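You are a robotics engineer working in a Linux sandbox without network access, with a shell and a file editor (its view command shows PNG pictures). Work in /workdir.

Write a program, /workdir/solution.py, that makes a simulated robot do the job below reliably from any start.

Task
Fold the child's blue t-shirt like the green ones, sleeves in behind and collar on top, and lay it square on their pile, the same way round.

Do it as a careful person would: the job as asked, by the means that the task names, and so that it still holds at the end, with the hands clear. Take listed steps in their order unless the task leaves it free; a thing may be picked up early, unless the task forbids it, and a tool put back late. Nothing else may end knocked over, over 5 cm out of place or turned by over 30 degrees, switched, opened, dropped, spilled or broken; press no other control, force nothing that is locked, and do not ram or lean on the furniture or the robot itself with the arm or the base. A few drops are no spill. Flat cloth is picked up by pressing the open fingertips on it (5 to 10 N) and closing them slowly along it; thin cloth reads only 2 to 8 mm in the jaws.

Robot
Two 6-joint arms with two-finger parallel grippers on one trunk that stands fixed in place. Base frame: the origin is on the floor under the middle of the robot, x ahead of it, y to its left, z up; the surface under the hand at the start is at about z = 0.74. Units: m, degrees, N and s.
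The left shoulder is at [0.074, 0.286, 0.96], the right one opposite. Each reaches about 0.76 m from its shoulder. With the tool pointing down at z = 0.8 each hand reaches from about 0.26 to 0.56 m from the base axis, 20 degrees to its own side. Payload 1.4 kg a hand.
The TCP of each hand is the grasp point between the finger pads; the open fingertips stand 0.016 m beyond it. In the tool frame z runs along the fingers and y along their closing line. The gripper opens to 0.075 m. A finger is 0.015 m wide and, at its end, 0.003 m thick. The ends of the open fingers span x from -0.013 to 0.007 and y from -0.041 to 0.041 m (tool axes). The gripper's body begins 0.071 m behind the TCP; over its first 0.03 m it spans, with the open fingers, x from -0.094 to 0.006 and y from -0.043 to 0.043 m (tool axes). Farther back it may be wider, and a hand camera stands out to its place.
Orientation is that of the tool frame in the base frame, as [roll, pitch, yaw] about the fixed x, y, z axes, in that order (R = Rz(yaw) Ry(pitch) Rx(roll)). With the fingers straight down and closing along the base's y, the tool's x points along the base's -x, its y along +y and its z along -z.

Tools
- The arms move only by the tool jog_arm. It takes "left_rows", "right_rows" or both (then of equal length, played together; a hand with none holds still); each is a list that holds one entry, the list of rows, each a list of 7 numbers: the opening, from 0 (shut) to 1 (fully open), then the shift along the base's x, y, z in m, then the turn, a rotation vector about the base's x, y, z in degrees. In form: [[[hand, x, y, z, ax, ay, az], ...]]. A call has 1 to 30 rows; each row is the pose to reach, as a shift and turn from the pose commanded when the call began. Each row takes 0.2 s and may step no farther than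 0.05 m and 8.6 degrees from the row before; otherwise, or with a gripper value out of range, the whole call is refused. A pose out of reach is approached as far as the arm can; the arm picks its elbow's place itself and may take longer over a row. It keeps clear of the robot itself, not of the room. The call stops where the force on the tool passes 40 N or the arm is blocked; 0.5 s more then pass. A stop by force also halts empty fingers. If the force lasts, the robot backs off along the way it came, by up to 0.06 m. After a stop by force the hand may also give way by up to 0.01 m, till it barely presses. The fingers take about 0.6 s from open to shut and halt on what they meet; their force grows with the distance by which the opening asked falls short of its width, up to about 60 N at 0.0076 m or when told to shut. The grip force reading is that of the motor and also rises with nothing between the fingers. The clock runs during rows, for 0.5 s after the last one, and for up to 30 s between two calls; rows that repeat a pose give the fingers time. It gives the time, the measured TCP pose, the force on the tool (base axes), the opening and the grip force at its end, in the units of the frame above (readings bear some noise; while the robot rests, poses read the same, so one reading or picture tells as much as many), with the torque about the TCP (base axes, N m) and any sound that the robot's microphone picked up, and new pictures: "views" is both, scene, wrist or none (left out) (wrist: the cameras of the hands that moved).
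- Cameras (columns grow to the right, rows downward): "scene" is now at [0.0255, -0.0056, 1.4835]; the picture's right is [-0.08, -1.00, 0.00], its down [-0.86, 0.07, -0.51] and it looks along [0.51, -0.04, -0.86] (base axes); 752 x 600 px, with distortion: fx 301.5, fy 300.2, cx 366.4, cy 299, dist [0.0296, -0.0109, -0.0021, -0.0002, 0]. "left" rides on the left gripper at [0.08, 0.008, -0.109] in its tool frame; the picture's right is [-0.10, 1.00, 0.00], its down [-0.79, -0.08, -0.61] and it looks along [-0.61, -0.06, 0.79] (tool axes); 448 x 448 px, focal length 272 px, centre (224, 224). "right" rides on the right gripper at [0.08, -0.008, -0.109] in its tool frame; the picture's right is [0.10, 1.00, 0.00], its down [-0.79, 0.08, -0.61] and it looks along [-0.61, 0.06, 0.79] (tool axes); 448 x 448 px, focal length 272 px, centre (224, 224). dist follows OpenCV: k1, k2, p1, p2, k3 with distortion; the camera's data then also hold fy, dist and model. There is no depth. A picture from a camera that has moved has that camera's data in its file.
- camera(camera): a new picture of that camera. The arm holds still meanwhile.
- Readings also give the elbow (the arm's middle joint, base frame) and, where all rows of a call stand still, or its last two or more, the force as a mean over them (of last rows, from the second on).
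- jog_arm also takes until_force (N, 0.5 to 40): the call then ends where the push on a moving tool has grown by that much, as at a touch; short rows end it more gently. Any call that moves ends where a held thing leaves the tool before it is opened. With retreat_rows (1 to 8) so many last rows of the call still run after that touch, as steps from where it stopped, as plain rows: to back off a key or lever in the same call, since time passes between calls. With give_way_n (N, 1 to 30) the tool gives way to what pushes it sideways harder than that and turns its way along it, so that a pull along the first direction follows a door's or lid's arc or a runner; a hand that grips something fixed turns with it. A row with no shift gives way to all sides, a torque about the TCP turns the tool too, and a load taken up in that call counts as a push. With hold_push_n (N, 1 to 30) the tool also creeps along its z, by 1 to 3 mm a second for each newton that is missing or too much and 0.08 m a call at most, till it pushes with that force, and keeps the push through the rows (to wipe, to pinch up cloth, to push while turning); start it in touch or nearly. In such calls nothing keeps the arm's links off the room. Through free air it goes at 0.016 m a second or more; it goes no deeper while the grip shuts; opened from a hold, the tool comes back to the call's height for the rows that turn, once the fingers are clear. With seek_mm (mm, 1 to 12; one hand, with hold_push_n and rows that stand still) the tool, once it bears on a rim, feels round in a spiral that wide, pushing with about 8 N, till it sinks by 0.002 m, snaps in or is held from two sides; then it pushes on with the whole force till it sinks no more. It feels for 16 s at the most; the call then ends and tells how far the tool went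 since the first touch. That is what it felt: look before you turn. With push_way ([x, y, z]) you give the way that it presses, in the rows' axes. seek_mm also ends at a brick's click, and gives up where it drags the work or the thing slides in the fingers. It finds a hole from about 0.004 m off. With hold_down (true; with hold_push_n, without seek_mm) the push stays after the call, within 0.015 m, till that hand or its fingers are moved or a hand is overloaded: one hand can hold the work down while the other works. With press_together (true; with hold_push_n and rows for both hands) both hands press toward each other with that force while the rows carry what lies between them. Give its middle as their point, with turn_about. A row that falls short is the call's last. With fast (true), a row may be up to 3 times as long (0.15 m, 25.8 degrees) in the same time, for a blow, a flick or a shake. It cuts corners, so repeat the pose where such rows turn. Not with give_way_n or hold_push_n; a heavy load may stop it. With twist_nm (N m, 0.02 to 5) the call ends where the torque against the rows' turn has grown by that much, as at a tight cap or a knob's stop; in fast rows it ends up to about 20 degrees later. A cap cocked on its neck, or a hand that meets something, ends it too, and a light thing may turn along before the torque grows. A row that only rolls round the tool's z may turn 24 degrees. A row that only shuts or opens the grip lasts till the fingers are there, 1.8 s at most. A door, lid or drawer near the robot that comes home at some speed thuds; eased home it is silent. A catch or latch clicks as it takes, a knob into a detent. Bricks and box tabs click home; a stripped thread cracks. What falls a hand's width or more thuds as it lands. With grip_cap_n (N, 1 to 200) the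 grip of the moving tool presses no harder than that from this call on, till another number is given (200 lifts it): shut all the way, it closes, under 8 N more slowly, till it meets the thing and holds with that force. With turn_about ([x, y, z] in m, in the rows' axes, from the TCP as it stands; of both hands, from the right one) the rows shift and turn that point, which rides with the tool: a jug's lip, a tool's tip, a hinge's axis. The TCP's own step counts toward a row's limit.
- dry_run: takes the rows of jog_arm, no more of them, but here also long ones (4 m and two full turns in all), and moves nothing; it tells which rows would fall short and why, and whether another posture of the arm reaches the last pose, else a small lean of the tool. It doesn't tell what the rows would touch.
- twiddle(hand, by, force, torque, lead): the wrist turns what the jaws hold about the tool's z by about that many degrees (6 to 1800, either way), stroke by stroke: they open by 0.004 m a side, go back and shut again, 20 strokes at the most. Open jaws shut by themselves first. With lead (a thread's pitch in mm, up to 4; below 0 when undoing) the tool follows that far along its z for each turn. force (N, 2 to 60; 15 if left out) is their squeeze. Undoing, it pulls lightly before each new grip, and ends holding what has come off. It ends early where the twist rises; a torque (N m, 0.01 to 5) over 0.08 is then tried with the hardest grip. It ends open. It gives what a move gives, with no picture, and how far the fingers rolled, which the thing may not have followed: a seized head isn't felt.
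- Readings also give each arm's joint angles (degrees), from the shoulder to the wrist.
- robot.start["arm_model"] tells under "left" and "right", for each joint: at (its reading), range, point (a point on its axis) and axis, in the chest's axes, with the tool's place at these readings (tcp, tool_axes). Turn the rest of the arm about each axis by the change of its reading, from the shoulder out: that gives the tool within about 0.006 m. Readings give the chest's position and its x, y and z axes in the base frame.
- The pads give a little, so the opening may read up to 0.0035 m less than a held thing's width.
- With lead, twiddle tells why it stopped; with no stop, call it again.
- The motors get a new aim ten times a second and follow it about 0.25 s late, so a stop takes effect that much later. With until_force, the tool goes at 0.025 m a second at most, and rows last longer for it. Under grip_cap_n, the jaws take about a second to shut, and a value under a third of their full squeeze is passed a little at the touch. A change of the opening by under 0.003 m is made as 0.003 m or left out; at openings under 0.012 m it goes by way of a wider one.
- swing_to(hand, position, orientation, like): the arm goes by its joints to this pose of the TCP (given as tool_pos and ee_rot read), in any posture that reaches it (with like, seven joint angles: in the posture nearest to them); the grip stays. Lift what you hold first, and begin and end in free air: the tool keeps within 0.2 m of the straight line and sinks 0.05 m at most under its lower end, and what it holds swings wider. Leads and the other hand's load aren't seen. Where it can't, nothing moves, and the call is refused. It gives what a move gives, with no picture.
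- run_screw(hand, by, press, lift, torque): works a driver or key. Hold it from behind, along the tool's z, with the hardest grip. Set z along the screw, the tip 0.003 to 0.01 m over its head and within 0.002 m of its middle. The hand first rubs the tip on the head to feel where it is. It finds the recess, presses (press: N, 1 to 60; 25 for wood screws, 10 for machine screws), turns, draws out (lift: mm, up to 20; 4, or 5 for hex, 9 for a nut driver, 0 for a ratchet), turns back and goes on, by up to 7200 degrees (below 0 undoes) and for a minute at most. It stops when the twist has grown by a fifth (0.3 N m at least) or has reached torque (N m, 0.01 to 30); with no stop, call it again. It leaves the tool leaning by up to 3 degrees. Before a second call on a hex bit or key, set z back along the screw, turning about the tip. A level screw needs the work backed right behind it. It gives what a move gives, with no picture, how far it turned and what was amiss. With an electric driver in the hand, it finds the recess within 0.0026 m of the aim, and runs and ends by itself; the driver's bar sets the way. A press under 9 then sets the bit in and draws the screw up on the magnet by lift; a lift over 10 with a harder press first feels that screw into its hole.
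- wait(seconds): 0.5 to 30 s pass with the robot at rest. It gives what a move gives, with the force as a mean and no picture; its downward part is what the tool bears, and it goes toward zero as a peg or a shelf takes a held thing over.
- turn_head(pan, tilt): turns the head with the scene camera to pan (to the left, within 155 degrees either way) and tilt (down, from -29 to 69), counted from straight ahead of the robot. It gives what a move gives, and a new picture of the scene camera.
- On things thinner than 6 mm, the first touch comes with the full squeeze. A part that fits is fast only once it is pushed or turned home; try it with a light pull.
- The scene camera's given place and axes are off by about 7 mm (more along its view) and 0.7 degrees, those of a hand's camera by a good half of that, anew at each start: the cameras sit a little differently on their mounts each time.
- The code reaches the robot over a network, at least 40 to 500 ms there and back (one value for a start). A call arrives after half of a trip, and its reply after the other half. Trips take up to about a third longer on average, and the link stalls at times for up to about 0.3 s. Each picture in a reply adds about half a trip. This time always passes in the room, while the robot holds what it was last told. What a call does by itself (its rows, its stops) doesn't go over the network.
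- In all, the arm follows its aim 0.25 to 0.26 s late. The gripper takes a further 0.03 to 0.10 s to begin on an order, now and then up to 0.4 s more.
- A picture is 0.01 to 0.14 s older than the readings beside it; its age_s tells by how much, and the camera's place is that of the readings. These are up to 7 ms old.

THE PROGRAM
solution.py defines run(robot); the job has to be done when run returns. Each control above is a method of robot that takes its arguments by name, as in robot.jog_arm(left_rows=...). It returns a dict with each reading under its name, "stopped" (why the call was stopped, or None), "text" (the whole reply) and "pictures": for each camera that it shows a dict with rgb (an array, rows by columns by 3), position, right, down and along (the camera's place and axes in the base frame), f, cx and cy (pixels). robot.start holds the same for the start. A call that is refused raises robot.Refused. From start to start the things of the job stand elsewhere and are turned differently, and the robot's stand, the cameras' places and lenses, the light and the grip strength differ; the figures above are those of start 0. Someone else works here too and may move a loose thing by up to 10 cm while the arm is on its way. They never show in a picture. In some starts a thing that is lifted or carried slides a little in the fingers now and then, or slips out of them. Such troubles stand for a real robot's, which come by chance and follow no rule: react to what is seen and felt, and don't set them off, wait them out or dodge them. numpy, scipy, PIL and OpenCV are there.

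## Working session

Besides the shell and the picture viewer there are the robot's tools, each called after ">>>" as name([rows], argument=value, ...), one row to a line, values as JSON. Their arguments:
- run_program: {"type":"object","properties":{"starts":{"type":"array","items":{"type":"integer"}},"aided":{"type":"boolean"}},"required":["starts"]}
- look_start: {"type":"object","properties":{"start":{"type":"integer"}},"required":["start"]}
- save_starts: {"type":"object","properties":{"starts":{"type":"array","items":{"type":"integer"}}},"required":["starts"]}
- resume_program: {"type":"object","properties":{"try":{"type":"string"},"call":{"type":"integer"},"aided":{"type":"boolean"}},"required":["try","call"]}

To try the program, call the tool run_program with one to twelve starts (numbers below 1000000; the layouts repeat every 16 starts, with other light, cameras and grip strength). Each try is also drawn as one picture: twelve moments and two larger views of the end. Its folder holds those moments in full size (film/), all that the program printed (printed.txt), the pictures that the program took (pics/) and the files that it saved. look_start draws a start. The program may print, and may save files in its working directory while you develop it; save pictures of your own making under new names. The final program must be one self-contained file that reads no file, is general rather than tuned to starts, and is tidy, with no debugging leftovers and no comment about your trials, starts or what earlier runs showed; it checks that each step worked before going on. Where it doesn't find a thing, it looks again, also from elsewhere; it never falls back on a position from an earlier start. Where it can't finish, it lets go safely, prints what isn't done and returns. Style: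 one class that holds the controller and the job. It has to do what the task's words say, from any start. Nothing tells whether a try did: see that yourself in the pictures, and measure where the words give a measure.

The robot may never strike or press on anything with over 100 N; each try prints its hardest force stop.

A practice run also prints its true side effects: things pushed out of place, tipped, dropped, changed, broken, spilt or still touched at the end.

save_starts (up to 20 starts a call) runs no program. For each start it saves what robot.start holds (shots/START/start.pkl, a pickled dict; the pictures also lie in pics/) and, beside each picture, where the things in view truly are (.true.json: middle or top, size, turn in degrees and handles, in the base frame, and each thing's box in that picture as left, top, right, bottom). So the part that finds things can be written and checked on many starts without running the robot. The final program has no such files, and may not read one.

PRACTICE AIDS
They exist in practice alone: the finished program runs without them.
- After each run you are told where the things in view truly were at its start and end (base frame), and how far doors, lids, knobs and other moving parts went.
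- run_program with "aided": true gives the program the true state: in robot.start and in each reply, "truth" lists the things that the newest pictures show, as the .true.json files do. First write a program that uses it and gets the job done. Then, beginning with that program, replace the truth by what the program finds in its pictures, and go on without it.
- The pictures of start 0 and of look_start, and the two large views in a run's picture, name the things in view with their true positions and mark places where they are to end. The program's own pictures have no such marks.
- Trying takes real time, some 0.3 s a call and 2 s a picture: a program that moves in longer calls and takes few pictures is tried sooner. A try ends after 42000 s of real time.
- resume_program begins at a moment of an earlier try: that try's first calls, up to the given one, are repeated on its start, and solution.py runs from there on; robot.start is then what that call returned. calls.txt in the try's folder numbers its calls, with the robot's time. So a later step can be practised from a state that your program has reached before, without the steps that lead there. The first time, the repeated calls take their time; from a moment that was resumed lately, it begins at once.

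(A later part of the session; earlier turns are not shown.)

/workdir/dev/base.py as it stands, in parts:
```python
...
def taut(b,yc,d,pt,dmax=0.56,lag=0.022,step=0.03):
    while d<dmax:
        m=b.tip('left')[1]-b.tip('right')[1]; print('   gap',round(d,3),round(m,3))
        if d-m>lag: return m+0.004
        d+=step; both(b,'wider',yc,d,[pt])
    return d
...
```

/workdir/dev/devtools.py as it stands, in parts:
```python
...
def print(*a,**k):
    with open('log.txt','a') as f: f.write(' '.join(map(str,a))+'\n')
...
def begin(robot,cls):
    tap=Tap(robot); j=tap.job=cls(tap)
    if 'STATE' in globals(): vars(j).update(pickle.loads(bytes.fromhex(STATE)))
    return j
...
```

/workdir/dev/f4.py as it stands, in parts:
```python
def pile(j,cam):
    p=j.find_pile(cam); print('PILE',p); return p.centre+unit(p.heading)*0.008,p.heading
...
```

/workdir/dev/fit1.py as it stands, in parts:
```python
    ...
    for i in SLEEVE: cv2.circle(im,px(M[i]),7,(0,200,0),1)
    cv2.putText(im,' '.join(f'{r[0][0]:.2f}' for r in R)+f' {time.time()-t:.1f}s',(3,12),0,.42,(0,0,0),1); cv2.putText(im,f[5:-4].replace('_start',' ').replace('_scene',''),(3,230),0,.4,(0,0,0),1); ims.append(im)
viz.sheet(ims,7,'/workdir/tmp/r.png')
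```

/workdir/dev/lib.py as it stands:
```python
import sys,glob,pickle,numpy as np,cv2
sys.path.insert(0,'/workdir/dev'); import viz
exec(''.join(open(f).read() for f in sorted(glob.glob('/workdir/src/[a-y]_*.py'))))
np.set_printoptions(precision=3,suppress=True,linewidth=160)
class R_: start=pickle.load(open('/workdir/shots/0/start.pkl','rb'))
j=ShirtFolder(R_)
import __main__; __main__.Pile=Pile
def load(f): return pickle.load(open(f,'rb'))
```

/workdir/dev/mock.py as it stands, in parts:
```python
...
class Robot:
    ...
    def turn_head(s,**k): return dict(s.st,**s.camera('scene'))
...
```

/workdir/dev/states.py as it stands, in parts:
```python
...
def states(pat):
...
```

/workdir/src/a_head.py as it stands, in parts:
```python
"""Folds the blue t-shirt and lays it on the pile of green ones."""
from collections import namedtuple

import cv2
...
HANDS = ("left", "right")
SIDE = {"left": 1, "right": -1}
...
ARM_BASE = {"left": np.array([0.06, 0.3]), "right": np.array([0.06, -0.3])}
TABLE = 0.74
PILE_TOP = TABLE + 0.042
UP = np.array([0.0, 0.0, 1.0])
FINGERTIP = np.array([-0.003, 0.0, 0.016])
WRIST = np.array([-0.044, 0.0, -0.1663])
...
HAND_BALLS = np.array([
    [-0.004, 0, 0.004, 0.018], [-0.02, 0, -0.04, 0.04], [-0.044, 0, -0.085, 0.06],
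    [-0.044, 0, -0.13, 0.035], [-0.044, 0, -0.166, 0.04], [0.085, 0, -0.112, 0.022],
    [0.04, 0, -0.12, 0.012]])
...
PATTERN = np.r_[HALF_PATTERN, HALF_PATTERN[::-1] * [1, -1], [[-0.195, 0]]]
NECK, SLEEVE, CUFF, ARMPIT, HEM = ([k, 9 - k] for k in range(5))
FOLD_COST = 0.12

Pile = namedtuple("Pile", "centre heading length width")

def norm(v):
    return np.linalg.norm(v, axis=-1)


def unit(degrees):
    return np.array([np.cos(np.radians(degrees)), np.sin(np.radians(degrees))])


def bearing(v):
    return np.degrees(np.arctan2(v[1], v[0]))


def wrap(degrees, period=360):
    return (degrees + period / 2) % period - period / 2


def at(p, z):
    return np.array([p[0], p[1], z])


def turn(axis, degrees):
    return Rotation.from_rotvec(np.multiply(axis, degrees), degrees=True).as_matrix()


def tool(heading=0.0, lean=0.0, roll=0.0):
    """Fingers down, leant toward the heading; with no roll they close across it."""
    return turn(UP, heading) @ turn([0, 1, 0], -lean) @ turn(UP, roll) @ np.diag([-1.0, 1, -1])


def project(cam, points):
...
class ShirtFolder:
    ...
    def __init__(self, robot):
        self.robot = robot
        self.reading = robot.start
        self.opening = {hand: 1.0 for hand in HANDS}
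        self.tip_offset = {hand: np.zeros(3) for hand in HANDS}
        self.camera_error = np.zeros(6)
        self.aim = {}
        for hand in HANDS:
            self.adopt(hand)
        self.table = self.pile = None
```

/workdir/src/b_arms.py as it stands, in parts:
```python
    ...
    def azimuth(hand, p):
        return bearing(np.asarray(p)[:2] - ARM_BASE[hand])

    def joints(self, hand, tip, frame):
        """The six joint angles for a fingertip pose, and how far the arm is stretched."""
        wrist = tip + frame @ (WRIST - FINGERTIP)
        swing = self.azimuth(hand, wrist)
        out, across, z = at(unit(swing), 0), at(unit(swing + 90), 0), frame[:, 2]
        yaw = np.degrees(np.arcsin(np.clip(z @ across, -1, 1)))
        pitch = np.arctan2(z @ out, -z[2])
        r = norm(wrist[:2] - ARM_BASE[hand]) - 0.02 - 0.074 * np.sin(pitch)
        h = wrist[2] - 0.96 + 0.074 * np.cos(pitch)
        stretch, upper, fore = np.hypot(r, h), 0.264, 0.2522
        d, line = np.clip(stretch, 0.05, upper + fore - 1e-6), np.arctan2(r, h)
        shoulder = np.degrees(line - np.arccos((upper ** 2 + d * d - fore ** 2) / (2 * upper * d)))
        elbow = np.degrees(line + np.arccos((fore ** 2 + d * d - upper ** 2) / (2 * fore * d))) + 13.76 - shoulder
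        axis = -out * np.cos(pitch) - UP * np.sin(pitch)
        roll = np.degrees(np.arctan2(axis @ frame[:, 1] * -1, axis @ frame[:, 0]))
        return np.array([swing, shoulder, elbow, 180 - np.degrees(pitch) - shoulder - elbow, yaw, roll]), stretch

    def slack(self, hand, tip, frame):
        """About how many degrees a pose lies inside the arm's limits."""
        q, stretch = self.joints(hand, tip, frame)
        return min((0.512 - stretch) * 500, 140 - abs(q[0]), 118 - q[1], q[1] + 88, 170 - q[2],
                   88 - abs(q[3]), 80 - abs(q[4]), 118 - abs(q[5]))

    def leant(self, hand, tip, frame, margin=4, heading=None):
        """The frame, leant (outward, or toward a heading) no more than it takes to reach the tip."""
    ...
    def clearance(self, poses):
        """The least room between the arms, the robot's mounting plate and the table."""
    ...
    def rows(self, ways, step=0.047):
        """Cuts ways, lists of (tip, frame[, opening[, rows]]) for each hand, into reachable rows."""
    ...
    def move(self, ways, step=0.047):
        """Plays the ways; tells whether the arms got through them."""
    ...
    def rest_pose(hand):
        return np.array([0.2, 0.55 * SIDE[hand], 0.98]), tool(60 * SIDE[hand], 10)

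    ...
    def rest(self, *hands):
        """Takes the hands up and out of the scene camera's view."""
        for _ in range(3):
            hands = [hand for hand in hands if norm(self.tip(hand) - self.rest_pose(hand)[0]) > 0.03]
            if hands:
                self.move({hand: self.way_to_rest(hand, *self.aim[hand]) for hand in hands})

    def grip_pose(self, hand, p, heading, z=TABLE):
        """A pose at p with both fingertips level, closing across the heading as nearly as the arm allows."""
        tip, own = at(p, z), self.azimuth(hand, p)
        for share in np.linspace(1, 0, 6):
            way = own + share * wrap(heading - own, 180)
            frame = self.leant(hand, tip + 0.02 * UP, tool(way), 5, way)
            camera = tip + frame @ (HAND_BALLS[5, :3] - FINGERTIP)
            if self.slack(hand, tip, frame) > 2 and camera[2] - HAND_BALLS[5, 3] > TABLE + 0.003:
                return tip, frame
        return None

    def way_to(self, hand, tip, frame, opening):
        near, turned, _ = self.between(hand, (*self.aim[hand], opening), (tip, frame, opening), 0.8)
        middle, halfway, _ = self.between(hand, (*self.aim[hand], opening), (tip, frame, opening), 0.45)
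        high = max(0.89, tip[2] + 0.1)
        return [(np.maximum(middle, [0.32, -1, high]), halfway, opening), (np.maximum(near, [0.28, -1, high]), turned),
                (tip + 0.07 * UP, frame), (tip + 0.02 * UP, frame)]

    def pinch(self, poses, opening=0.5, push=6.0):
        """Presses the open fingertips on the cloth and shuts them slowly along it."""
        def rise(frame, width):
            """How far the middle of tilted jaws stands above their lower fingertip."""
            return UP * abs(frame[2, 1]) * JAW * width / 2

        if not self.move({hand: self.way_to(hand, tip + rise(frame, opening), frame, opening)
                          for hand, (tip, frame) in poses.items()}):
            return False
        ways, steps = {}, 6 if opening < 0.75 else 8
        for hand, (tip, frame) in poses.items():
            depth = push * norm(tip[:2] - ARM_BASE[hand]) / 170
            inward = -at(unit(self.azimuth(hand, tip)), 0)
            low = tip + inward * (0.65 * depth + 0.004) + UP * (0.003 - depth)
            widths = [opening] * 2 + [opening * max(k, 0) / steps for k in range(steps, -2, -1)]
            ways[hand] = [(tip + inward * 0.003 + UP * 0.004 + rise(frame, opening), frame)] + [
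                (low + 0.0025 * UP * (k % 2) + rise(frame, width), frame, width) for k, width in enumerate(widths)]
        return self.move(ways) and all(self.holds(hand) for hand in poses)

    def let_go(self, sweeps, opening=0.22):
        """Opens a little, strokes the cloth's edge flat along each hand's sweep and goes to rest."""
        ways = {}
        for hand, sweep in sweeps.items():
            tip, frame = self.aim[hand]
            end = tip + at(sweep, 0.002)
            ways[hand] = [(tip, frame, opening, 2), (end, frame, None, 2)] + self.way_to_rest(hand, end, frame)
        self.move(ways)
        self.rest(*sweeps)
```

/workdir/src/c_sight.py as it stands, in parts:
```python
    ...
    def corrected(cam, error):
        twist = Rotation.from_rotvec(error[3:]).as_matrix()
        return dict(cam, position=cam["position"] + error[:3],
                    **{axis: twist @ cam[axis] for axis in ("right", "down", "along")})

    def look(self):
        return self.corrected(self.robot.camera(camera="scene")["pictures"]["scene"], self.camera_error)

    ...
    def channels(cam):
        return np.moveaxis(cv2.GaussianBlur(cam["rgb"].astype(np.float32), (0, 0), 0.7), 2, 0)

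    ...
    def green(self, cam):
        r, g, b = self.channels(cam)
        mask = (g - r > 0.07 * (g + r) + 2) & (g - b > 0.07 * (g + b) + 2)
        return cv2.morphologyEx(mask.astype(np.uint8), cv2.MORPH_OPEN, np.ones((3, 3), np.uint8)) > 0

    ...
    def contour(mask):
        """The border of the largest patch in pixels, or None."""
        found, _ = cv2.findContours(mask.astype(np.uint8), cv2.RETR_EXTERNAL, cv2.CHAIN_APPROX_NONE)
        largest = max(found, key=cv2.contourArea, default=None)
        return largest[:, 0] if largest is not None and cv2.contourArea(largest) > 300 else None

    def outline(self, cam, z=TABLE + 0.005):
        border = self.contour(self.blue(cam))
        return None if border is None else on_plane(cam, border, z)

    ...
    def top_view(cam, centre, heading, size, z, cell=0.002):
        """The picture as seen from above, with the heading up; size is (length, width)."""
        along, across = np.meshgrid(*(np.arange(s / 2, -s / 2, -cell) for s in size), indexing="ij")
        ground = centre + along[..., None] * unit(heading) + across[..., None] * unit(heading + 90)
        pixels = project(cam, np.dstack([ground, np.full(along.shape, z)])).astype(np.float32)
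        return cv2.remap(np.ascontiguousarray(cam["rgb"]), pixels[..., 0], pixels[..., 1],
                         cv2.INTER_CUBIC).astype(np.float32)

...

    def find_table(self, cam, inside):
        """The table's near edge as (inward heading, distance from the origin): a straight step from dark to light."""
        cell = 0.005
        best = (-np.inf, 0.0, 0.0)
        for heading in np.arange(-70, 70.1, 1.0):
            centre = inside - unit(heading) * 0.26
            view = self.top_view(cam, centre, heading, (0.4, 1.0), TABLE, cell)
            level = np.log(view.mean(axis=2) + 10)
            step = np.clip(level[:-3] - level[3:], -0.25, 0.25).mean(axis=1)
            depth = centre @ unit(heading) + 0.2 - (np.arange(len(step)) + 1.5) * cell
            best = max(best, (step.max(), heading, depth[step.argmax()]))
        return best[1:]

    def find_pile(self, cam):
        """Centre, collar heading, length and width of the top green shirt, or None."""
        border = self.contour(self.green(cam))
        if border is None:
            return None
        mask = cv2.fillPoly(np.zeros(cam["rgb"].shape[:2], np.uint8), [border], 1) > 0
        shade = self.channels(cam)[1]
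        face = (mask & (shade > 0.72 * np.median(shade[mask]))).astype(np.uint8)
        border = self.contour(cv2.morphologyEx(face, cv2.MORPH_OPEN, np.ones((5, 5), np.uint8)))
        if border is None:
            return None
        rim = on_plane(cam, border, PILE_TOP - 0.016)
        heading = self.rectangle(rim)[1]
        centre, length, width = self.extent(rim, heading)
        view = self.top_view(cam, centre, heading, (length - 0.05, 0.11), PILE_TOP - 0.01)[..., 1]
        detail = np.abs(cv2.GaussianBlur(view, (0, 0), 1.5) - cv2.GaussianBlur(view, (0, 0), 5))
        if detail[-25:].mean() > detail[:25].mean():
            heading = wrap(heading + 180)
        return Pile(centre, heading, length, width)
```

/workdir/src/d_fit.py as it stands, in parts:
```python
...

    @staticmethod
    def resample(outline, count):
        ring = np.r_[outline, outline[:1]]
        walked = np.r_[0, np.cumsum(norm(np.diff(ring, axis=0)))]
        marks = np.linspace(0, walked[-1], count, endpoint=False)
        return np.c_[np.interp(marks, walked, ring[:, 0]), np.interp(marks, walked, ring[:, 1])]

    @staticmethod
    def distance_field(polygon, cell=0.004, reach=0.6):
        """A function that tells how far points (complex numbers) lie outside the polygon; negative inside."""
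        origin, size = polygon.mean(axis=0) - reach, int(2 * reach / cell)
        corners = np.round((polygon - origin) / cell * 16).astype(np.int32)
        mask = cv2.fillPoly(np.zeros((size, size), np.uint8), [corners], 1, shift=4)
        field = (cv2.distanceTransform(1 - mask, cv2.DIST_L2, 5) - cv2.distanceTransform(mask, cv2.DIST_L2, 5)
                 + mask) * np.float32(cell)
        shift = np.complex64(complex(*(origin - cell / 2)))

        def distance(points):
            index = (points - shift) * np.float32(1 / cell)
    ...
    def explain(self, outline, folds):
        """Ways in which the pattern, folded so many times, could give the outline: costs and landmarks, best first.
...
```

View /workdir/tmp/r.png

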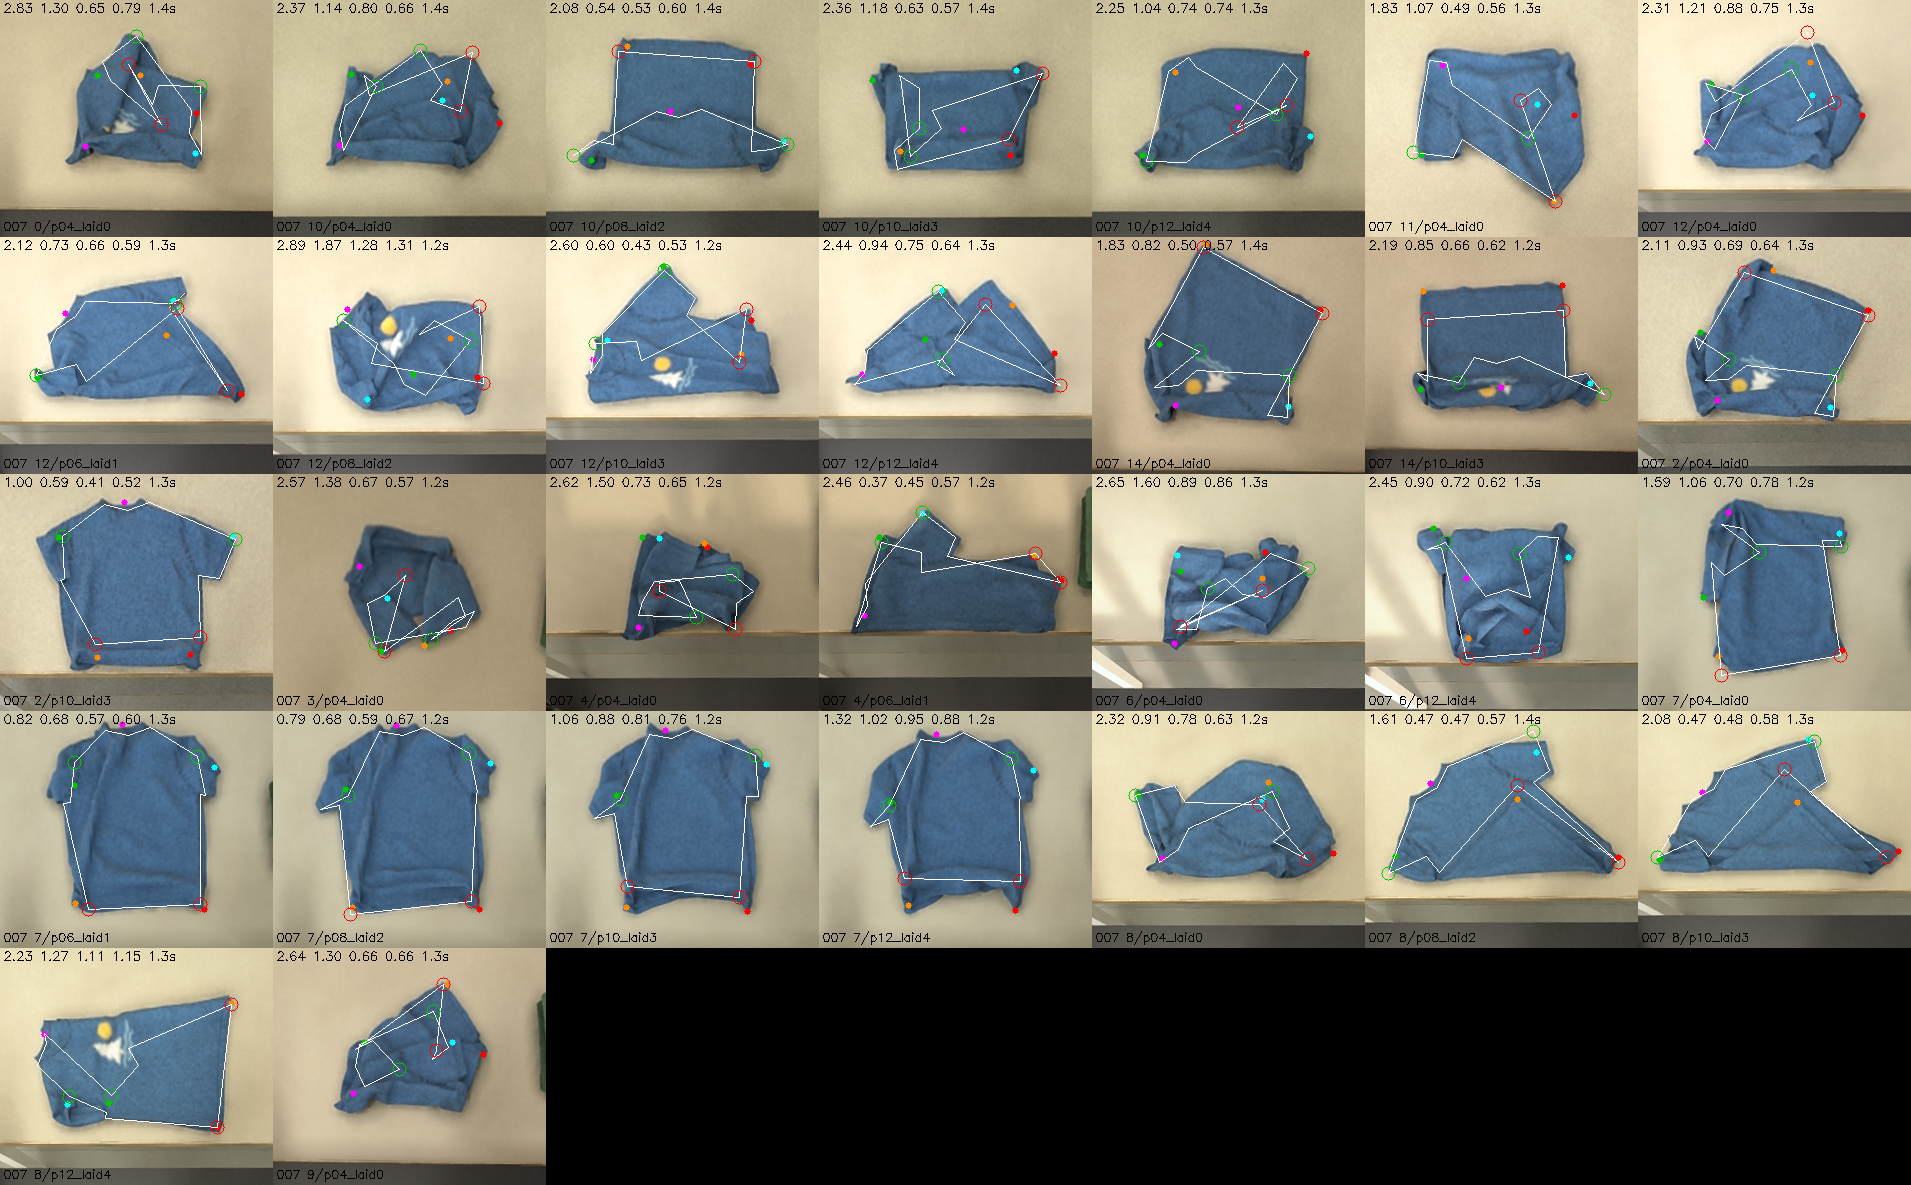

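```bash
cd /workdir && cat > dev/t1.py <<'E'
exec(open('/workdir/dev/lib.py').read())
C=[(f.split('/')[-2],load(f)) for f in sorted(glob.glob('/workdir/runs/007_*/p01*'))]+[(s,load(f'/workdir/shots/{s}/start.pkl')['pictures']['scene']) for s in (1,5,13,15)]
for n,c in C:
    O=j.outline(c); inside=O.mean(0); hd,d=j.find_table(c,inside); cell=0.005
    centre=inside-unit(hd)*0.26; view=j.top_view(c,centre,hd,(0.4,1.0),TABLE,cell); level=np.log(view.mean(2)+10)
    step=np.clip(level[:-3]-level[3:],-.25,.25).mean(1); depth=centre@unit(hd)+0.2-(np.arange(len(step))+1.5)*cell
    pk=[(round(float(depth[i]),3),round(float(step[i]),2)) for i in range(1,len(step)-1) if step[i]>=step[i-1] and step[i]>step[i+1] and step[i]>0.04]
    print(n,hd,round(d,3),pk)
E
python3 dev/t1.py
```

```text
007_start0 0.0 0.205 [(0.23, 0.05), (0.195, 0.25)]
007_start10 0.0 0.179 [(0.209, 0.04), (0.179, 0.22)]
007_start11 -1.0 0.232 [(0.232, 0.24), (0.177, 0.23)]
007_start12 -1.0 0.244 [(0.244, 0.25), (0.199, 0.25)]
007_start14 0.0 0.193 [(0.188, 0.25)]
007_start2 1.0 0.301 [(0.301, 0.25), (0.201, 0.23)]
007_start3 0.0 0.303 [(0.303, 0.24), (0.198, 0.23)]
007_start4 0.0 0.195 [(0.3, 0.2), (0.195, 0.23)]
007_start6 -1.0 0.276 [(0.336, 0.04), (0.276, 0.24), (0.181, 0.23)]
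007_start7 0.0 0.192 [(0.217, 0.04), (0.192, 0.25)]
007_start8 -1.0 0.241 [(0.241, 0.25), (0.186, 0.24)]
007_start9 0.0 0.187 [(0.222, 0.05), (0.187, 0.25)]
1 0.0 0.186 [(0.186, 0.14)]
5 -1.0 0.186 [(0.186, 0.18)]
13 1.0 0.237 [(0.237, 0.21), (0.182, 0.2)]
15 0.0 0.194 [(0.194, 0.19)]
```

```bash
cd /workdir && python3 - <<'E'
p='src/a_head.py'; s=open(p).read()
s=s.replace('from collections import namedtuple\n','import itertools\nimport math\nfrom collections import namedtuple\n')
s=s.replace('''    return np.array([np.cos(np.radians(degrees)), np.sin(np.radians(degrees))])''','''    return np.array([math.cos(math.radians(degrees)), math.sin(math.radians(degrees))])''')
s=s.replace('''    return np.degrees(np.arctan2(v[1], v[0]))''','''    return math.degrees(math.atan2(v[1], v[0]))''')
s=s.replace('''    return Rotation.from_rotvec(np.multiply(axis, degrees), degrees=True).as_matrix()''','''    return cv2.Rodrigues(np.multiply(axis, math.radians(degrees)))[0]''')
s=s.replace('''def tool(heading=0.0, lean=0.0, roll=0.0):
    """Fingers down, leant toward the heading; with no roll they close across it."""
    return turn(UP, heading) @ turn([0, 1, 0], -lean) @ turn(UP, roll) @ np.diag([-1.0, 1, -1])''','''def tool(heading=0.0, lean=0.0):
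    """Fingers down, leant toward the heading and closing across it."""
    return turn(UP, heading) @ turn([0, 1, 0], -lean) @ np.diag([-1.0, 1, -1])''')
s=s.replace('''        self.table = self.pile = None
''','''        self.table = self.pile = self.home = self.cam = None
        self.origin, self.heading = None, 0.0
        self.released = []
        self.random = np.random.default_rng(0)
''')
s=s.replace('FOLD_COST = 0.12\n','''FOLD_COST = 0.12
HANG = 1.19
''')
open(p,'w').write(s)

p='src/b_arms.py'; s=open(p).read()
a=s.index('    def joints(self'); b=s.index('    def slack(self')
s=s[:a]+'''    @staticmethod
    def joints(hand, tip, frame):
        """The six joint angles for a fingertip pose, and how far the arm is stretched."""
        x, y, z = (tip + frame @ (WRIST - FINGERTIP) - at(ARM_BASE[hand], 0.96)).tolist()
        swing = math.atan2(y, x)
        c, s = math.cos(swing), math.sin(swing)
        out, across, up = (np.array([[c, s, 0], [-s, c, 0], [0, 0, 1]]) @ frame).tolist()
        yaw, pitch = math.asin(max(-1, min(1, across[2]))), math.atan2(out[2], -up[2])
        c, s = math.cos(pitch), math.sin(pitch)
        roll = math.atan2(c * out[1] + s * up[1], -c * out[0] - s * up[0])
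        r, h = math.hypot(x, y) - 0.02 - 0.074 * s, z + 0.074 * c
        stretch, upper, fore = math.hypot(r, h), 0.264, 0.2522
        d, line = max(0.05, min(stretch, upper + fore - 1e-6)), math.atan2(r, h)
        shoulder = line - math.acos((upper ** 2 + d * d - fore ** 2) / (2 * upper * d))
        elbow = line + math.acos((fore ** 2 + d * d - upper ** 2) / (2 * fore * d)) + 0.2402 - shoulder
        return np.degrees([swing, shoulder, elbow, math.pi - pitch - shoulder - elbow, yaw, roll]), stretch

'''+s[b:]
a=s.index('    def grip_pose(self'); b=s.index('    def way_to(self')
s=s[:a]+'''    def is_free(self, ways):
        """Whether the arms can follow the ways without meeting anything known."""
        return all(self.clearance(row) >= 0 and all(self.slack(hand, *row[hand][:2]) > -1 for hand in row)
                   for row in self.rows(ways))

    def grips(self, hand, p, closing, heading):
        """Poses that pinch at p with level fingertips, with their costs, best first.

        The jaws should close along the first bearing, and the hand should have the heading.
        """
        tip, found = at(p, TABLE), []
        for way, lean in itertools.product(self.azimuth(hand, p) + np.arange(-110, 111, 10), (0, 24)):
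            frame = self.leant(hand, tip + 0.02 * UP, tool(way, lean), 5, way)
            camera = tip + frame @ (HAND_BALLS[5, :3] - FINGERTIP)
            if self.slack(hand, tip, frame) > 2 and camera[2] - HAND_BALLS[5, 3] > TABLE + 0.003:
                cost = abs(wrap(way + 90 - closing, 180)) + 0.3 * abs(wrap(way - heading)) + 40 * (1 + frame[2, 2])
                found.append((cost, (tip, frame)))
        return sorted(found, key=lambda grip: grip[0])

'''+s[b:]
a=s.index('    def pinch(self'); b=s.index('    def let_go(self')
s=s[:a]+'''    def pinch(self, poses, opening=0.5, push=5.0):
        """Presses the open fingertips on the cloth and shuts them slowly along it; tells whether all hands hold."""
        ways = {hand: self.way_to(hand, tip, frame, opening) for hand, (tip, frame) in poses.items()}
        if not self.move(ways) or self.has_moved(self.blue):
            return False
        for hand, (tip, frame) in poses.items():
            depth = push * norm(tip[:2] - ARM_BASE[hand]) / 170
            inward = -at(unit(self.azimuth(hand, tip)), 0)
            low = tip + inward * (0.65 * depth + 0.004) + UP * (0.003 - depth)
            widths = [opening] * 2 + [opening * max(k, 0) / 6 for k in range(6, -2, -1)]
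            ways[hand] = [(tip + inward * 0.003 + UP * 0.004, frame)] + [
                (low + 0.0025 * UP * (k % 2), frame, width) for k, width in enumerate(widths)]
        return self.move(ways) and all(self.holds(hand) for hand in poses)

'''+s[b:]
s=s.replace('''        self.move(ways)
        self.rest(*sweeps)
''','''        self.released = [self.aim[hand][0][:2] for hand in sweeps]
        self.move(ways)
        self.rest(*sweeps)
''')
open(p,'w').write(s)

p='src/c_sight.py'; s=open(p).read()
a=s.index('    def find_table(self'); b=s.index('    def find_pile(self')
s=s[:a]+'''    def find_table(self, cam, inside):
        """The table's near edge as (inward heading, distance from the origin), or None.

        It is the straight step from dark to light that lies nearest to the point inside.
        """
        cell, steps = 0.005, []
        for heading in np.arange(-70, 70.1, 1.0):
            view = self.top_view(cam, inside - unit(heading) * 0.26, heading, (0.4, 0.8), TABLE, cell)
            level = np.log(view.mean(axis=2) + 10)
            step = np.clip(level[:-3] - level[3:], -0.25, 0.25).mean(axis=1)
            steps += [(step[k], heading, 0.06 + (k + 1.5) * cell) for k in np.flatnonzero(step > 0.13)]
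        if not steps:
            return None
        nearest = min(gap for _, _, gap in steps)
        _, heading, gap = max(step for step in steps if step[2] < nearest + 0.02)
        return heading, inside @ unit(heading) - gap

'''+s[b:]
s=s.replace('''        return Pile(centre, heading, length, width)''','''        return Pile(centre + 0.008 * unit(heading), heading, length, width)''')
s=s.rstrip('\n')+'''

    def survey(self):
        """Looks with the hands at rest; gives the shirt's outline."""
        self.rest(*HANDS)
        self.cam = self.look()
        return self.outline(self.cam)

    def has_moved(self, colour):
        """Whether the colour now shows where it did not at the last survey."""
        before = cv2.dilate(colour(self.cam).astype(np.uint8), np.ones((9, 9), np.uint8))
        return np.count_nonzero(colour(self.look()) & (before == 0)) > 250

    def shows_print(self, cam):
        """Whether there is a light picture within the blue."""
        blue = self.blue(cam)
        border = self.contour(blue)
        if border is None:
            return False
        inner = cv2.erode(cv2.fillPoly(np.zeros(blue.shape, np.uint8), [border], 1), np.ones((5, 5), np.uint8)) > 0
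        red = self.channels(cam)[0]
        return np.count_nonzero(inner & ~blue & (red > 1.8 * np.median(red[blue]))) > 40

    def find_fingertips(self, cam, empty, tip, frame):
        """The pixel of the shut fingertips near where they are expected, from pictures with and without them."""
        expected = project(cam, tip)
        way = expected - project(cam, tip - 0.04 * frame[:, 2])
        way /= norm(way)
        grid = np.stack(np.meshgrid(*(c + np.arange(-22, 22.1, 0.25) for c in expected)), -1).astype(np.float32)
        ratio = cam["rgb"].max(axis=2).astype(np.float32) / np.maximum(empty["rgb"].max(axis=2), 1)
        shade = cv2.remap(ratio, grid[..., 0], grid[..., 1], cv2.INTER_LINEAR)
        dark, light = np.percentile(shade, [2, 70])
        count, labels = cv2.connectedComponents((shade < (dark + light) / 2).astype(np.uint8))
        if count < 2 or dark > 0.6 * light:
            return None
        shank = norm(grid - expected + 12 * way) < 12
        pixels = grid[labels == max(range(1, count), key=lambda k: np.count_nonzero(shank & (labels == k)))]
        return pixels[pixels @ way > (pixels @ way).max() - 1.5].mean(axis=0)

    def calibrate(self):
        """Shows the fingertips to the scene camera, and fits its mounting error and each hand's offset."""
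        empty, seen = self.cam, []
        plain = (empty["rgb"].max(axis=2) > 100) & ~self.blue(empty) & ~self.green(empty)
        plain = cv2.erode(plain.astype(np.uint8), np.ones((25, 25), np.uint8))
        for hand in HANDS:
            places = [at(ARM_BASE[hand] + r * unit(a * SIDE[hand]), 0.84)
                      for r in (0.28, 0.36, 0.44) for a in range(-60, 31, 10)]
            places = [p for p in places if p[0] > 0.27 and plain[tuple(
                np.clip(project(empty, p)[::-1].astype(int), 0, np.subtract(plain.shape, 1)))]]
            for x, y in ((0.5, 0.3), (0.45, 0.1), (0.3, 0.05)):
                if not places:
                    break
                place = min(places, key=lambda p: norm(p[:2] - [x, y * SIDE[hand]]))
                places = [p for p in places if norm(p - place) > 0.08]
                frame = tool(self.azimuth(hand, place))
                self.move({hand: [(place + 0.05 * UP, frame, 0.0), (place, frame, None, 3)]})
                edge = self.tip(hand) + 0.01 * self.frame(hand)[:, 0]
                pixel = self.find_fingertips(self.look(), empty, edge, self.frame(hand))
                if pixel is not None:
                    seen.append((HANDS.index(hand), edge, pixel))
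            self.rest(hand)

        def misfit(x):
            cam, offsets = self.corrected(empty, x[:6]), x[6:].reshape(2, 3)
            return np.concatenate([(project(cam, edge + offsets[k]) - pixel) / 1.2 for k, edge, pixel in seen]
                                  + [x / ([0.007] * 3 + [0.01] * 3 + [0.003, 0.003, 0.002] * 2)])

        x = least_squares(misfit, np.zeros(12), loss="soft_l1", f_scale=2, x_scale=0.01).x
        self.camera_error = x[:6]
        for hand, offset in zip(HANDS, x[6:].reshape(2, 3) * [1, 1, 0]):
            self.tip_offset[hand] = offset
            self.aim[hand] = (self.aim[hand][0] + offset, self.aim[hand][1])

'''
open(p,'w').write(s)

p='src/d_fit.py'; s=open(p).read()
s+='''    def guesses(self, outline):
        """Weights and landmarks of the likely ways in which the shirt lies, best first."""
        cost, marks = (np.concatenate(part) for part in zip(*(self.explain(outline, folds) for folds in range(4))))
        best = np.argsort(cost)[:80]
        weights = np.exp((cost.min() - cost[best]) / 0.05)
        return weights / weights.sum(), marks[best]

    def corners(self, outline):
        """The outline's outward corners, each with the bearing in which it points."""
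        ring = self.resample(outline, int(cv2.arcLength(outline.astype(np.float32), True) / 0.004))
        behind, ahead = np.roll(ring, 7, axis=0), np.roll(ring, -7, axis=0)
        chord, bulge = ahead - behind, ring - (ahead + behind) / 2
        outward = np.c_[chord[:, 1], -chord[:, 0]] * np.sign(cv2.contourArea(ring.astype(np.float32), True))
        height = (bulge * outward).sum(axis=1) / np.maximum(norm(chord), 1e-6)
        found = []
        for k in np.argsort(-height):
            if height[k] > 0.005 and all(norm(ring[k] - p) > 0.035 for p, _ in found):
                found.append((ring[k], bearing(outward[k])))
        return found

    def holds_to_try(self, outline):
        """Pairs of corners to hang the shirt from, best first, each with the chance that it is the hem."""
        worth = np.zeros((len(PATTERN), len(PATTERN)))
        for first, second, value in ((HEM, NECK + SLEEVE + CUFF, 0.2), (NECK, SLEEVE + CUFF, 0.3),
                                     ([1, 2], [4, 7, 8], 0.5), ([7, 8], [5], 0.5), ([4], [5], 1.0)):
            worth[np.ix_(first, second)] = worth[np.ix_(second, first)] = value
        weights, marks = self.guesses(outline)
        corners, pairs = self.corners(outline), []
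        there = [np.exp(-(norm(marks - p) / 0.045) ** 2) for p, _ in corners]
        for (a, at_a), (b, at_b) in itertools.combinations(zip(corners, there), 2):
            span = norm(a[0] - b[0])
            both = at_a[:, :, None] * at_b[:, None, :]
            hem = weights @ np.maximum(both[:, 4, 5], both[:, 5, 4])
            value = weights @ (both * worth).max(axis=(1, 2)) + 0.5 * span + self.random.normal(0, 0.02)
            again = len(self.released) == 2 and all(min(norm(p - q) for q in self.released) < 0.05 for p, _ in (a, b))
            if span > 0.09:
                pairs.append((value - 0.25 * (again and hem < 0.5), hem, (a, b)))
        return [pair[1:] for pair in sorted(pairs, key=lambda pair: -pair[0])]

'''
open(p,'w').write(s)
E
cat > src/e_spread.py <<'E'
    # ---------------------------------------------------------------- spreading the shirt out

    def spot(self, along, across=0.0):
        """A place on the table, counted from where the collar of the flat shirt belongs."""
        return self.origin + along * unit(self.heading) + across * unit(self.heading + 90)

    def room(self, p):
        """How far a place lies inside the table's near edge."""
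        return p @ unit(self.table[0]) - self.table[1]

    def both(self, stages, splay=45, lean=0):
        """Ways for two hands from (middle, height, bearing from right to left, gap) for each stage.

        With no splay the hands head toward each other; it turns them away from the robot.
        """
        ways = {hand: [] for hand in HANDS}
        for (middle, z, line, gap), hand in itertools.product(stages, HANDS):
            tip = at(middle + SIDE[hand] * gap / 2 * unit(line), z)
            own = self.azimuth(hand, tip)
            heading = own + np.clip(wrap(line - 90 - SIDE[hand] * (90 - splay) - own), -105, 105)
            ways[hand].append((tip, self.leant(hand, tip, tool(heading, lean))))
        return ways

    def plan_hold(self, left, right):
        """Pinching poses at two corners, the way from there up to the hang, and its gap; or None."""
        places = {hand: p - 0.011 * unit(outward) for hand, (p, outward) in zip(HANDS, (left, right))}
        across = self.heading + 90
        line = across + wrap(bearing(places["left"] - places["right"]) - across)
        if abs(line - across) > 115 or min(self.room(p) for p in places.values()) < 0.012:
            return None
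        options = [self.grips(hand, places[hand], outward, line - 90 - SIDE[hand] * 70)
                   for hand, (_, outward) in zip(HANDS, (left, right))]
        start, gap = (places["left"] + places["right"]) / 2, max(norm(places["left"] - places["right"]), 0.16)
        lift = self.both([(start + (self.spot(0.12) - start) * share, z, line + (across - line) * share, gap)
                          for share, z in ((0.4, 0.92), (0.8, 1.05), (1, HANG))])
        tries = 0
        for pair in sorted(itertools.product(*options), key=lambda pair: pair[0][0] + pair[1][0]):
            poses = {hand: pose for hand, (_, pose) in zip(HANDS, pair)}
            if self.clearance(poses) < 0.01:
                continue
            up = {hand: [(tip + 0.06 * UP, frame)] + lift[hand] for hand, (tip, frame) in poses.items()}
            if self.is_free({hand: self.way_to(hand, *poses[hand], 0.5) + up[hand] for hand in HANDS}):
                return poses, up, gap
            tries += 1
            if tries == 5:
                break
        return None

    def tighten(self, stage, gap, step, limit, splay=45):
        """Moves the hands apart till the cloth holds them back; gives the gap at which it is just taut."""
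        while gap < limit:
            gap += step
            if not self.move(self.both([(*stage, gap)], splay)) or not all(map(self.holds, HANDS)):
                return None
            measured = norm(self.tip("left")[:2] - self.tip("right")[:2])
            if gap - measured > 0.006:
                return measured - 0.35 * (gap - measured) - 0.006
        return gap

    def put_down(self):
        """Lays whatever the hands still hold on the middle of the table and lets go."""
        idle = [hand for hand in HANDS if not self.holds(hand) or self.opening[hand] > 0]
        busy = [hand for hand in HANDS if hand not in idle]
        if idle:
            self.move({hand: [(self.aim[hand][0] + 0.01 * UP, self.aim[hand][1], 0.5, 3)] for hand in idle})
            self.rest(*idle)
        if len(busy) == 2:
            gap = max(0.16, norm(self.tip("left") - self.tip("right")) - 0.03)
            if min(self.tip(hand)[2] for hand in HANDS) > 0.85:
                self.move(self.both([(self.spot(0.33), TABLE + 0.03, self.heading + 90, gap)]))
        elif busy and self.tip(busy[0])[2] > 0.85:
            hand = busy[0]
            stages = [at(self.spot(0.15, -0.05 * SIDE[hand]), 1.1), at(self.spot(0.22, 0.22 * SIDE[hand]), TABLE + 0.03)]
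            self.move({hand: [(tip, tool(self.azimuth(hand, tip))) for tip in stages]})
        if busy:
            self.let_go({hand: np.zeros(2) for hand in busy}, 0.5)

    def hang(self, poses, up, gap):
        """Hangs the shirt taut between the hands; gives their gap, or None with the hands empty."""
        stage = (self.spot(0.12), HANG, self.heading + 90)
        if self.pinch(poses) and self.move(up) and (gap := self.tighten(stage, gap - 0.01, 0.035, 0.54)):
            return gap
        self.put_down()
        return None

    def lay_away(self, gap, end):
        """Lowers the hanging shirt near the table's edge and draws it out, so that its near side ends on top."""
        across, start = self.heading + 90, (0.21 - self.origin[0]) / unit(self.heading)[0]
        stages = [(start, HANG), (start, 1.13), (start + 0.35 * (end - start), 0.99), (end - 0.14, 0.855),
                  (end - 0.035, 0.78), (end, TABLE + 0.018)]
        if not self.move(self.both([(self.spot(along), z, across, gap) for along, z in stages]), 0.04):
            self.put_down()
            return False
        self.let_go({hand: 0.028 * unit(self.heading + 50 * SIDE[hand]) for hand in HANDS})
        return True

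    def lay_turned(self, gap):
        """Lays the shirt down a quarter turn round, so that the hands can change over."""
        stages = [(self.spot(0.15, 0.08), 1.12, self.heading + 50), (self.spot(0.17, 0.2), 1.04, self.heading + 15),
                  (self.spot(0.19, 0.1), 0.88, self.heading + 5), (self.spot(0.2, -0.06), TABLE + 0.022, self.heading)]
        if not self.move(self.both([(*stage, gap) for stage in stages], 70), 0.04):
            self.put_down()
            return False
        self.let_go({hand: 0.025 * unit(self.heading + 45 * SIDE[hand] - 90) for hand in HANDS})
        return True

    def drag_in(self, outline):
        """Draws the shirt by one hand to where both can reach it."""
        corners = self.corners(outline)
        for k, hand in itertools.product(self.random.permutation(len(corners)), self.random.permutation(HANDS)):
            p, outward = corners[k]
            p = p - 0.02 * unit(outward)
            for _, pose in self.grips(hand, p, outward, self.azimuth(hand, p))[:1]:
                up = {hand: [(pose[0] + 0.06 * UP, pose[1]), (at(self.spot(0.15), 1.1), tool(-40 * SIDE[hand]))]}
                if self.room(p) > 0.012 and self.is_free({hand: self.way_to(hand, *pose, 0.6) + up[hand]}):
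                    if self.pinch({hand: pose}, 0.6):
                        self.move(up)
                    return self.put_down()
        return None

    def turn_over(self, outline, changing):
        """Hangs the shirt from its best two corners and lays it down again.

        Gives "laid" when it was laid from its hem with the back up, "turned" when the hands have to change over.
        """
        if changing:
            corners = self.corners(outline)
            holds = [(1.0, [min(corners, key=lambda corner: norm(corner[0] - p)) for p in self.released[::-1]])]
        else:
            holds = [(hem, sorted(pair, key=lambda corner: -corner[0] @ unit(self.heading + 90))[::way])
                     for hem, pair in self.holds_to_try(outline)[:8] for way in (1, -1)]
        for hem, pair in holds:
            if plan := self.plan_hold(*pair):
                break
        else:
            return None if changing else self.drag_in(outline)
        if not (gap := self.hang(*plan)):
            return None
        if hem < 0.3 or not 0.22 < gap < 0.33:
            self.lay_away(gap, 0.37)
        elif self.shows_print(self.look()):
            return "turned" if self.lay_turned(gap) else None
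        elif self.lay_away(gap, (0.7 - self.origin[0]) / unit(self.heading)[0]):
            return "laid"
        return None

E
cat > src/g_pile.py <<'E'
    # ---------------------------------------------------------------- the pile

    def slide_pile(self, goals, thickness=0.0):
        """Rests the open fingertips on the pile and slides it through the goals, (centre, heading) each."""
        stages = [self.pile[:2]] + goals
        hand = min(HANDS, key=lambda hand: max(norm(centre - ARM_BASE[hand]) for centre, _ in stages))
        offset = np.mean([wrap(self.azimuth(hand, centre) - heading) for centre, heading in stages])
        tips = [at(centre, PILE_TOP - 0.012) for centre, _ in stages]
        way = [(tip, self.leant(hand, tip, tool(heading + offset), 4, heading + offset))
               for tip, (_, heading) in zip(tips, stages)]
        top, frame = at(tips[0], PILE_TOP + thickness), way[0][1]
        done = (self.move({hand: self.way_to(hand, top, frame, 1.0)})
                and not self.has_moved(self.blue if thickness else self.green)
                and self.move({hand: [(top + 0.003 * UP, frame), (*way[0], None, 2)] + way[1:]}, 0.02))
        self.rest(hand)
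        return done

E
cat > src/h_job.py <<'E'
    # ---------------------------------------------------------------- the job

    def prepare(self):
        self.rest(*HANDS)
        self.reading = self.robot.turn_head(pan=0, tilt=58)
        self.survey()
        self.calibrate()
        outline = self.survey()
        self.table = self.find_table(self.cam, outline.mean(axis=0))
        self.origin = np.array([max(0.25, self.table[1] - 0.015), 0.02])
        self.home = self.pile = self.find_pile(self.cam)
        reach = self.pile.centre[1] + 0.0945 * abs(unit(self.pile.heading)[0]) + 0.1145 * abs(unit(self.pile.heading)[1])
        if reach > self.origin[1] - 0.27:
            self.slide_pile([(self.pile.centre + [0, self.origin[1] - 0.3 - reach], self.pile.heading)])

E
cat > dev/u1.py <<'E'
def run(robot):
    j=begin(robot,ShirtFolder); j.prepare(); print('table',j.table,'pile',j.pile,'cal',j.camera_error*1000,j.tip_offset)
    state=None; ph=j.plan_hold
    def plan_hold(a,b):
        r=ph(a,b); print('   plan',a[0],b[0],bool(r),[int(np.argmin(norm(j.robot.K[:,:2]-c[0]))) for c in (a,b)],[round(float(norm(j.robot.K[:,:2]-c[0]).min()),3) for c in (a,b)]); return r
    j.plan_hold=plan_hold
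    for it in range(6):
        j.robot.tag=f'laid{it}'; O=j.survey()
        if state=='laid' or it==5: break
        state=j.turn_over(O,state=='turned'); print('ITER',it,state)
E
python3 dev/t1.py | cut -c1-30 | tr '\n' ';'
cat > dev/t2.py <<'E'
exec(open('/workdir/dev/lib.py').read()); from states import states; import time
for h in HANDS: j.aim[h]=j.rest_pose(h)
j.table=(0,0.2); j.origin=np.array([0.25,0.02])
for f,c,K in states(sys.argv[1]):
    O=j.outline(c); t=time.time(); out=''
    for hem,pair in j.holds_to_try(O)[:3]:
        pair=sorted(pair,key=lambda c:-c[0][1])
        out+=f' | {hem:.2f} '+','.join(f'{np.argmin(norm(K[:,:2]-p))}:{norm(K[:,:2]-p).min()*100:.0f}' for p,_ in pair)+' '+''.join('Y' if j.plan_hold(*pair[::w]) else '-' for w in (1,-1))
    print(f[9:-4].replace('_scene',''),out,j.shows_print(c),f'{time.time()-t:.1f}')
E
python3 dev/t2.py 'runs/007_*/p*scene*laid*.pkl runs/007_*/p02*'
```

```text
007_start0 1.0 0.2 [(0.23, 0.0;007_start10 0.0 0.179 [(0.209,;007_start11 -1.0 0.232 [(0.232;007_start12 0.0 0.248 [(0.248,;007_start14 1.0 0.193 [(0.193,;007_start2 1.0 0.291 [(0.301, ;007_start3 1.0 0.305 [(0.305, ;007_start4 0.0 0.305 [(0.3, 0.;007_start6 -1.0 0.281 [(0.336,;007_start7 0.0 0.187 [(0.217, ;007_start8 -1.0 0.241 [(0.241,;007_start9 0.0 0.192 [(0.222, ;1 -1.0 0.186 [(0.181, 0.14)];5 -1.0 0.186 [(0.186, 0.18)];13 1.0 0.237 [(0.237, 0.21), (;15 -1.0 0.201 [(0.196, 0.19)];start0/p02_heap  | 0.00 2:9,3:3 Y- | 0.00 2:9,3:2 -- | 0.00 0:11,3:3 -- False 1.8
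start0/p04_laid0  | 0.00 1:9,0:5 -- | 0.00 1:7,0:5 -- | 0.00 1:9,3:1 Y- True 1.6
start10/p02_heap  | 0.00 2:9,3:4 Y- | 0.23 2:9,0:11 -- | 0.00 2:9,3:3 Y- False 1.8
start10/p04_laid0  | 0.00 2:1,1:8 -- | 0.00 2:1,1:7 Y- | 0.00 4:4,1:8 Y- False 1.6
start10/p08_laid2  | 0.74 1:1,0:2 Y- | 0.00 2:2,3:1 Y- | 0.00 2:6,3:1 Y- False 1.4
start10/p10_laid3  | 0.00 2:1,0:3 Y- | 0.01 2:1,3:8 Y- | 0.00 2:1,3:5 Y- False 1.5
start10/p12_laid4  | 0.00 2:4,0:1 Y- | 0.00 2:1,0:1 Y- | 0.04 2:1,1:3 -- False 1.8
start11/p02_heap  | 0.40 4:5,2:9 -- | 0.04 4:5,0:11 -- | 0.08 4:1,2:9 -- False 2.0
start11/p04_laid0  | 0.00 2:8,1:0 Y- | 0.00 2:1,1:0 Y- | 0.00 4:3,1:0 Y- False 1.4
start12/p02_heap  | 0.36 2:4,2:10 -- | 0.08 4:1,2:10 -- | 0.02 2:4,0:11 -- False 2.0
start12/p04_laid0  | 0.00 2:2,1:4 Y- | 0.04 4:4,0:1 Y- | 0.00 4:6,1:4 Y- False 1.4
start12/p06_laid1  | 0.00 2:1,3:5 Y- | 0.00 2:1,0:2 Y- | 0.00 4:4,0:1 Y- False 1.4
start12/p08_laid2  | 0.00 4:6,0:2 Y- | 0.01 4:6,1:8 Y- | 0.00 4:5,0:2 Y- False 1.4
start12/p10_laid3  | 0.00 3:2,0:2 Y- | 0.00 3:2,2:10 Y- | 0.00 3:2,2:1 Y- True 1.5
start12/p12_laid4  | 0.00 4:3,0:1 Y- | 0.00 4:3,0:8 Y- | 0.00 4:3,1:7 Y- False 1.4
start14/p02_heap  | 0.14 2:5,2:9 -- | 0.05 2:5,0:11 -- | 0.01 2:5,0:10 -- False 2.0
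start14/p04_laid0  | 0.85 1:1,0:0 Y- | 0.00 3:4,0:0 Y- | 0.00 1:1,3:4 Y- True 1.7
start14/p10_laid3  | 0.00 2:3,3:2 Y- | 0.00 2:3,3:2 Y- | 0.00 2:3,3:2 Y- True 1.5
start2/p02_heap  | 0.25 2:4,2:10 -- | 0.17 2:4,0:12 -- | 0.06 2:4,0:10 -- False 1.9
start2/p04_laid0  | 0.31 1:7,0:1 Y- | 0.01 3:2,0:1 Y- | 0.00 2:1,3:2 Y- True 1.6
start2/p10_laid3  | 0.00 4:5,3:1 Y- | 0.00 4:5,3:10 Y- | 0.00 2:5,3:1 Y- False 1.5
start3/p02_heap  | 0.14 4:4,2:9 -- | 0.00 4:4,0:11 -- | 0.01 2:9,0:11 -- False 2.2
start3/p04_laid0  | 0.02 4:8,1:1 Y- | 0.01 4:8,0:7 Y- | 0.01 4:8,3:18 -- False 1.6
start4/p02_heap  | 0.16 2:4,2:9 -- | 0.01 2:4,0:11 -- | 0.06 2:9,0:10 -- False 2.3
start4/p04_laid0  | 0.09 4:4,0:8 Y- | 0.06 4:4,0:4 Y- | 0.00 4:4,0:18 Y- False 1.4
start4/p06_laid1  | 0.00 3:1,0:0 Y- | 0.00 3:10,0:0 Y- | 0.00 2:2,1:1 Y- False 1.4
start6/p02_heap  | 0.07 2:4,2:10 -- | 0.01 2:4,0:12 -- | 0.02 2:4,0:11 Y- False 1.8
start6/p04_laid0  | 0.00 4:1,1:10 Y- | 0.00 4:2,1:10 Y- | 0.01 3:2,1:10 Y- False 1.4
start6/p12_laid4  | 0.20 1:5,0:9 Y- | 0.02 2:4,1:5 Y- | 0.02 2:1,1:5 Y- False 1.8
start7/p02_heap  | 0.00 2:5,0:10 -- | 0.00 2:5,3:3 Y- | 0.01 4:6,2:9 -- False 1.9
start7/p04_laid0  | 0.71 1:4,0:0 Y- | 0.00 3:3,0:0 -Y | 0.28 1:1,0:0 Y- False 1.7
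start7/p06_laid1  | 0.67 1:1,0:1 Y- | 0.62 1:4,0:1 Y- | 0.00 0:1,3:6 YY False 1.6
start7/p08_laid2  | 0.67 1:1,0:1 Y- | 0.00 2:7,3:7 Y- | 0.00 2:7,1:1 Y- False 1.5
start7/p10_laid3  | 0.00 2:7,3:8 Y- | 0.00 2:7,3:1 Y- | 0.00 4:4,3:8 Y- False 1.5
start7/p12_laid4  | 0.00 2:7,3:7 Y- | 0.00 2:7,4:5 -- | 0.00 0:8,3:7 -- False 1.7
start8/p02_heap  | 0.14 4:4,2:9 -- | 0.07 0:11,3:4 -- | 0.00 2:9,3:4 Y- False 2.0
start8/p04_laid0  | 0.00 2:0,0:1 Y- | 0.00 2:9,0:1 Y- | 0.00 4:4,2:9 -- False 1.6
start8/p08_laid2  | 0.00 2:3,3:6 Y- | 0.04 3:6,0:1 Y- | 0.00 2:3,3:2 Y- False 1.5
start8/p10_laid3  | 0.00 2:2,1:8 Y- | 0.00 2:2,3:1 Y- | 0.02 3:1,0:1 Y- False 1.4
start8/p12_laid4  | 0.79 0:1,1:1 Y- | 0.00 4:6,0:1 Y- | 0.00 4:2,1:1 Y- False 1.6
start9/p02_heap  | 0.28 4:5,2:9 -- | 0.05 4:5,0:11 -- | 0.08 4:1,2:9 -- False 1.9
start9/p04_laid0  | 0.29 4:5,0:13 Y- | 0.15 4:4,0:13 Y- | 0.01 4:5,0:1 Y- False 1.4
```

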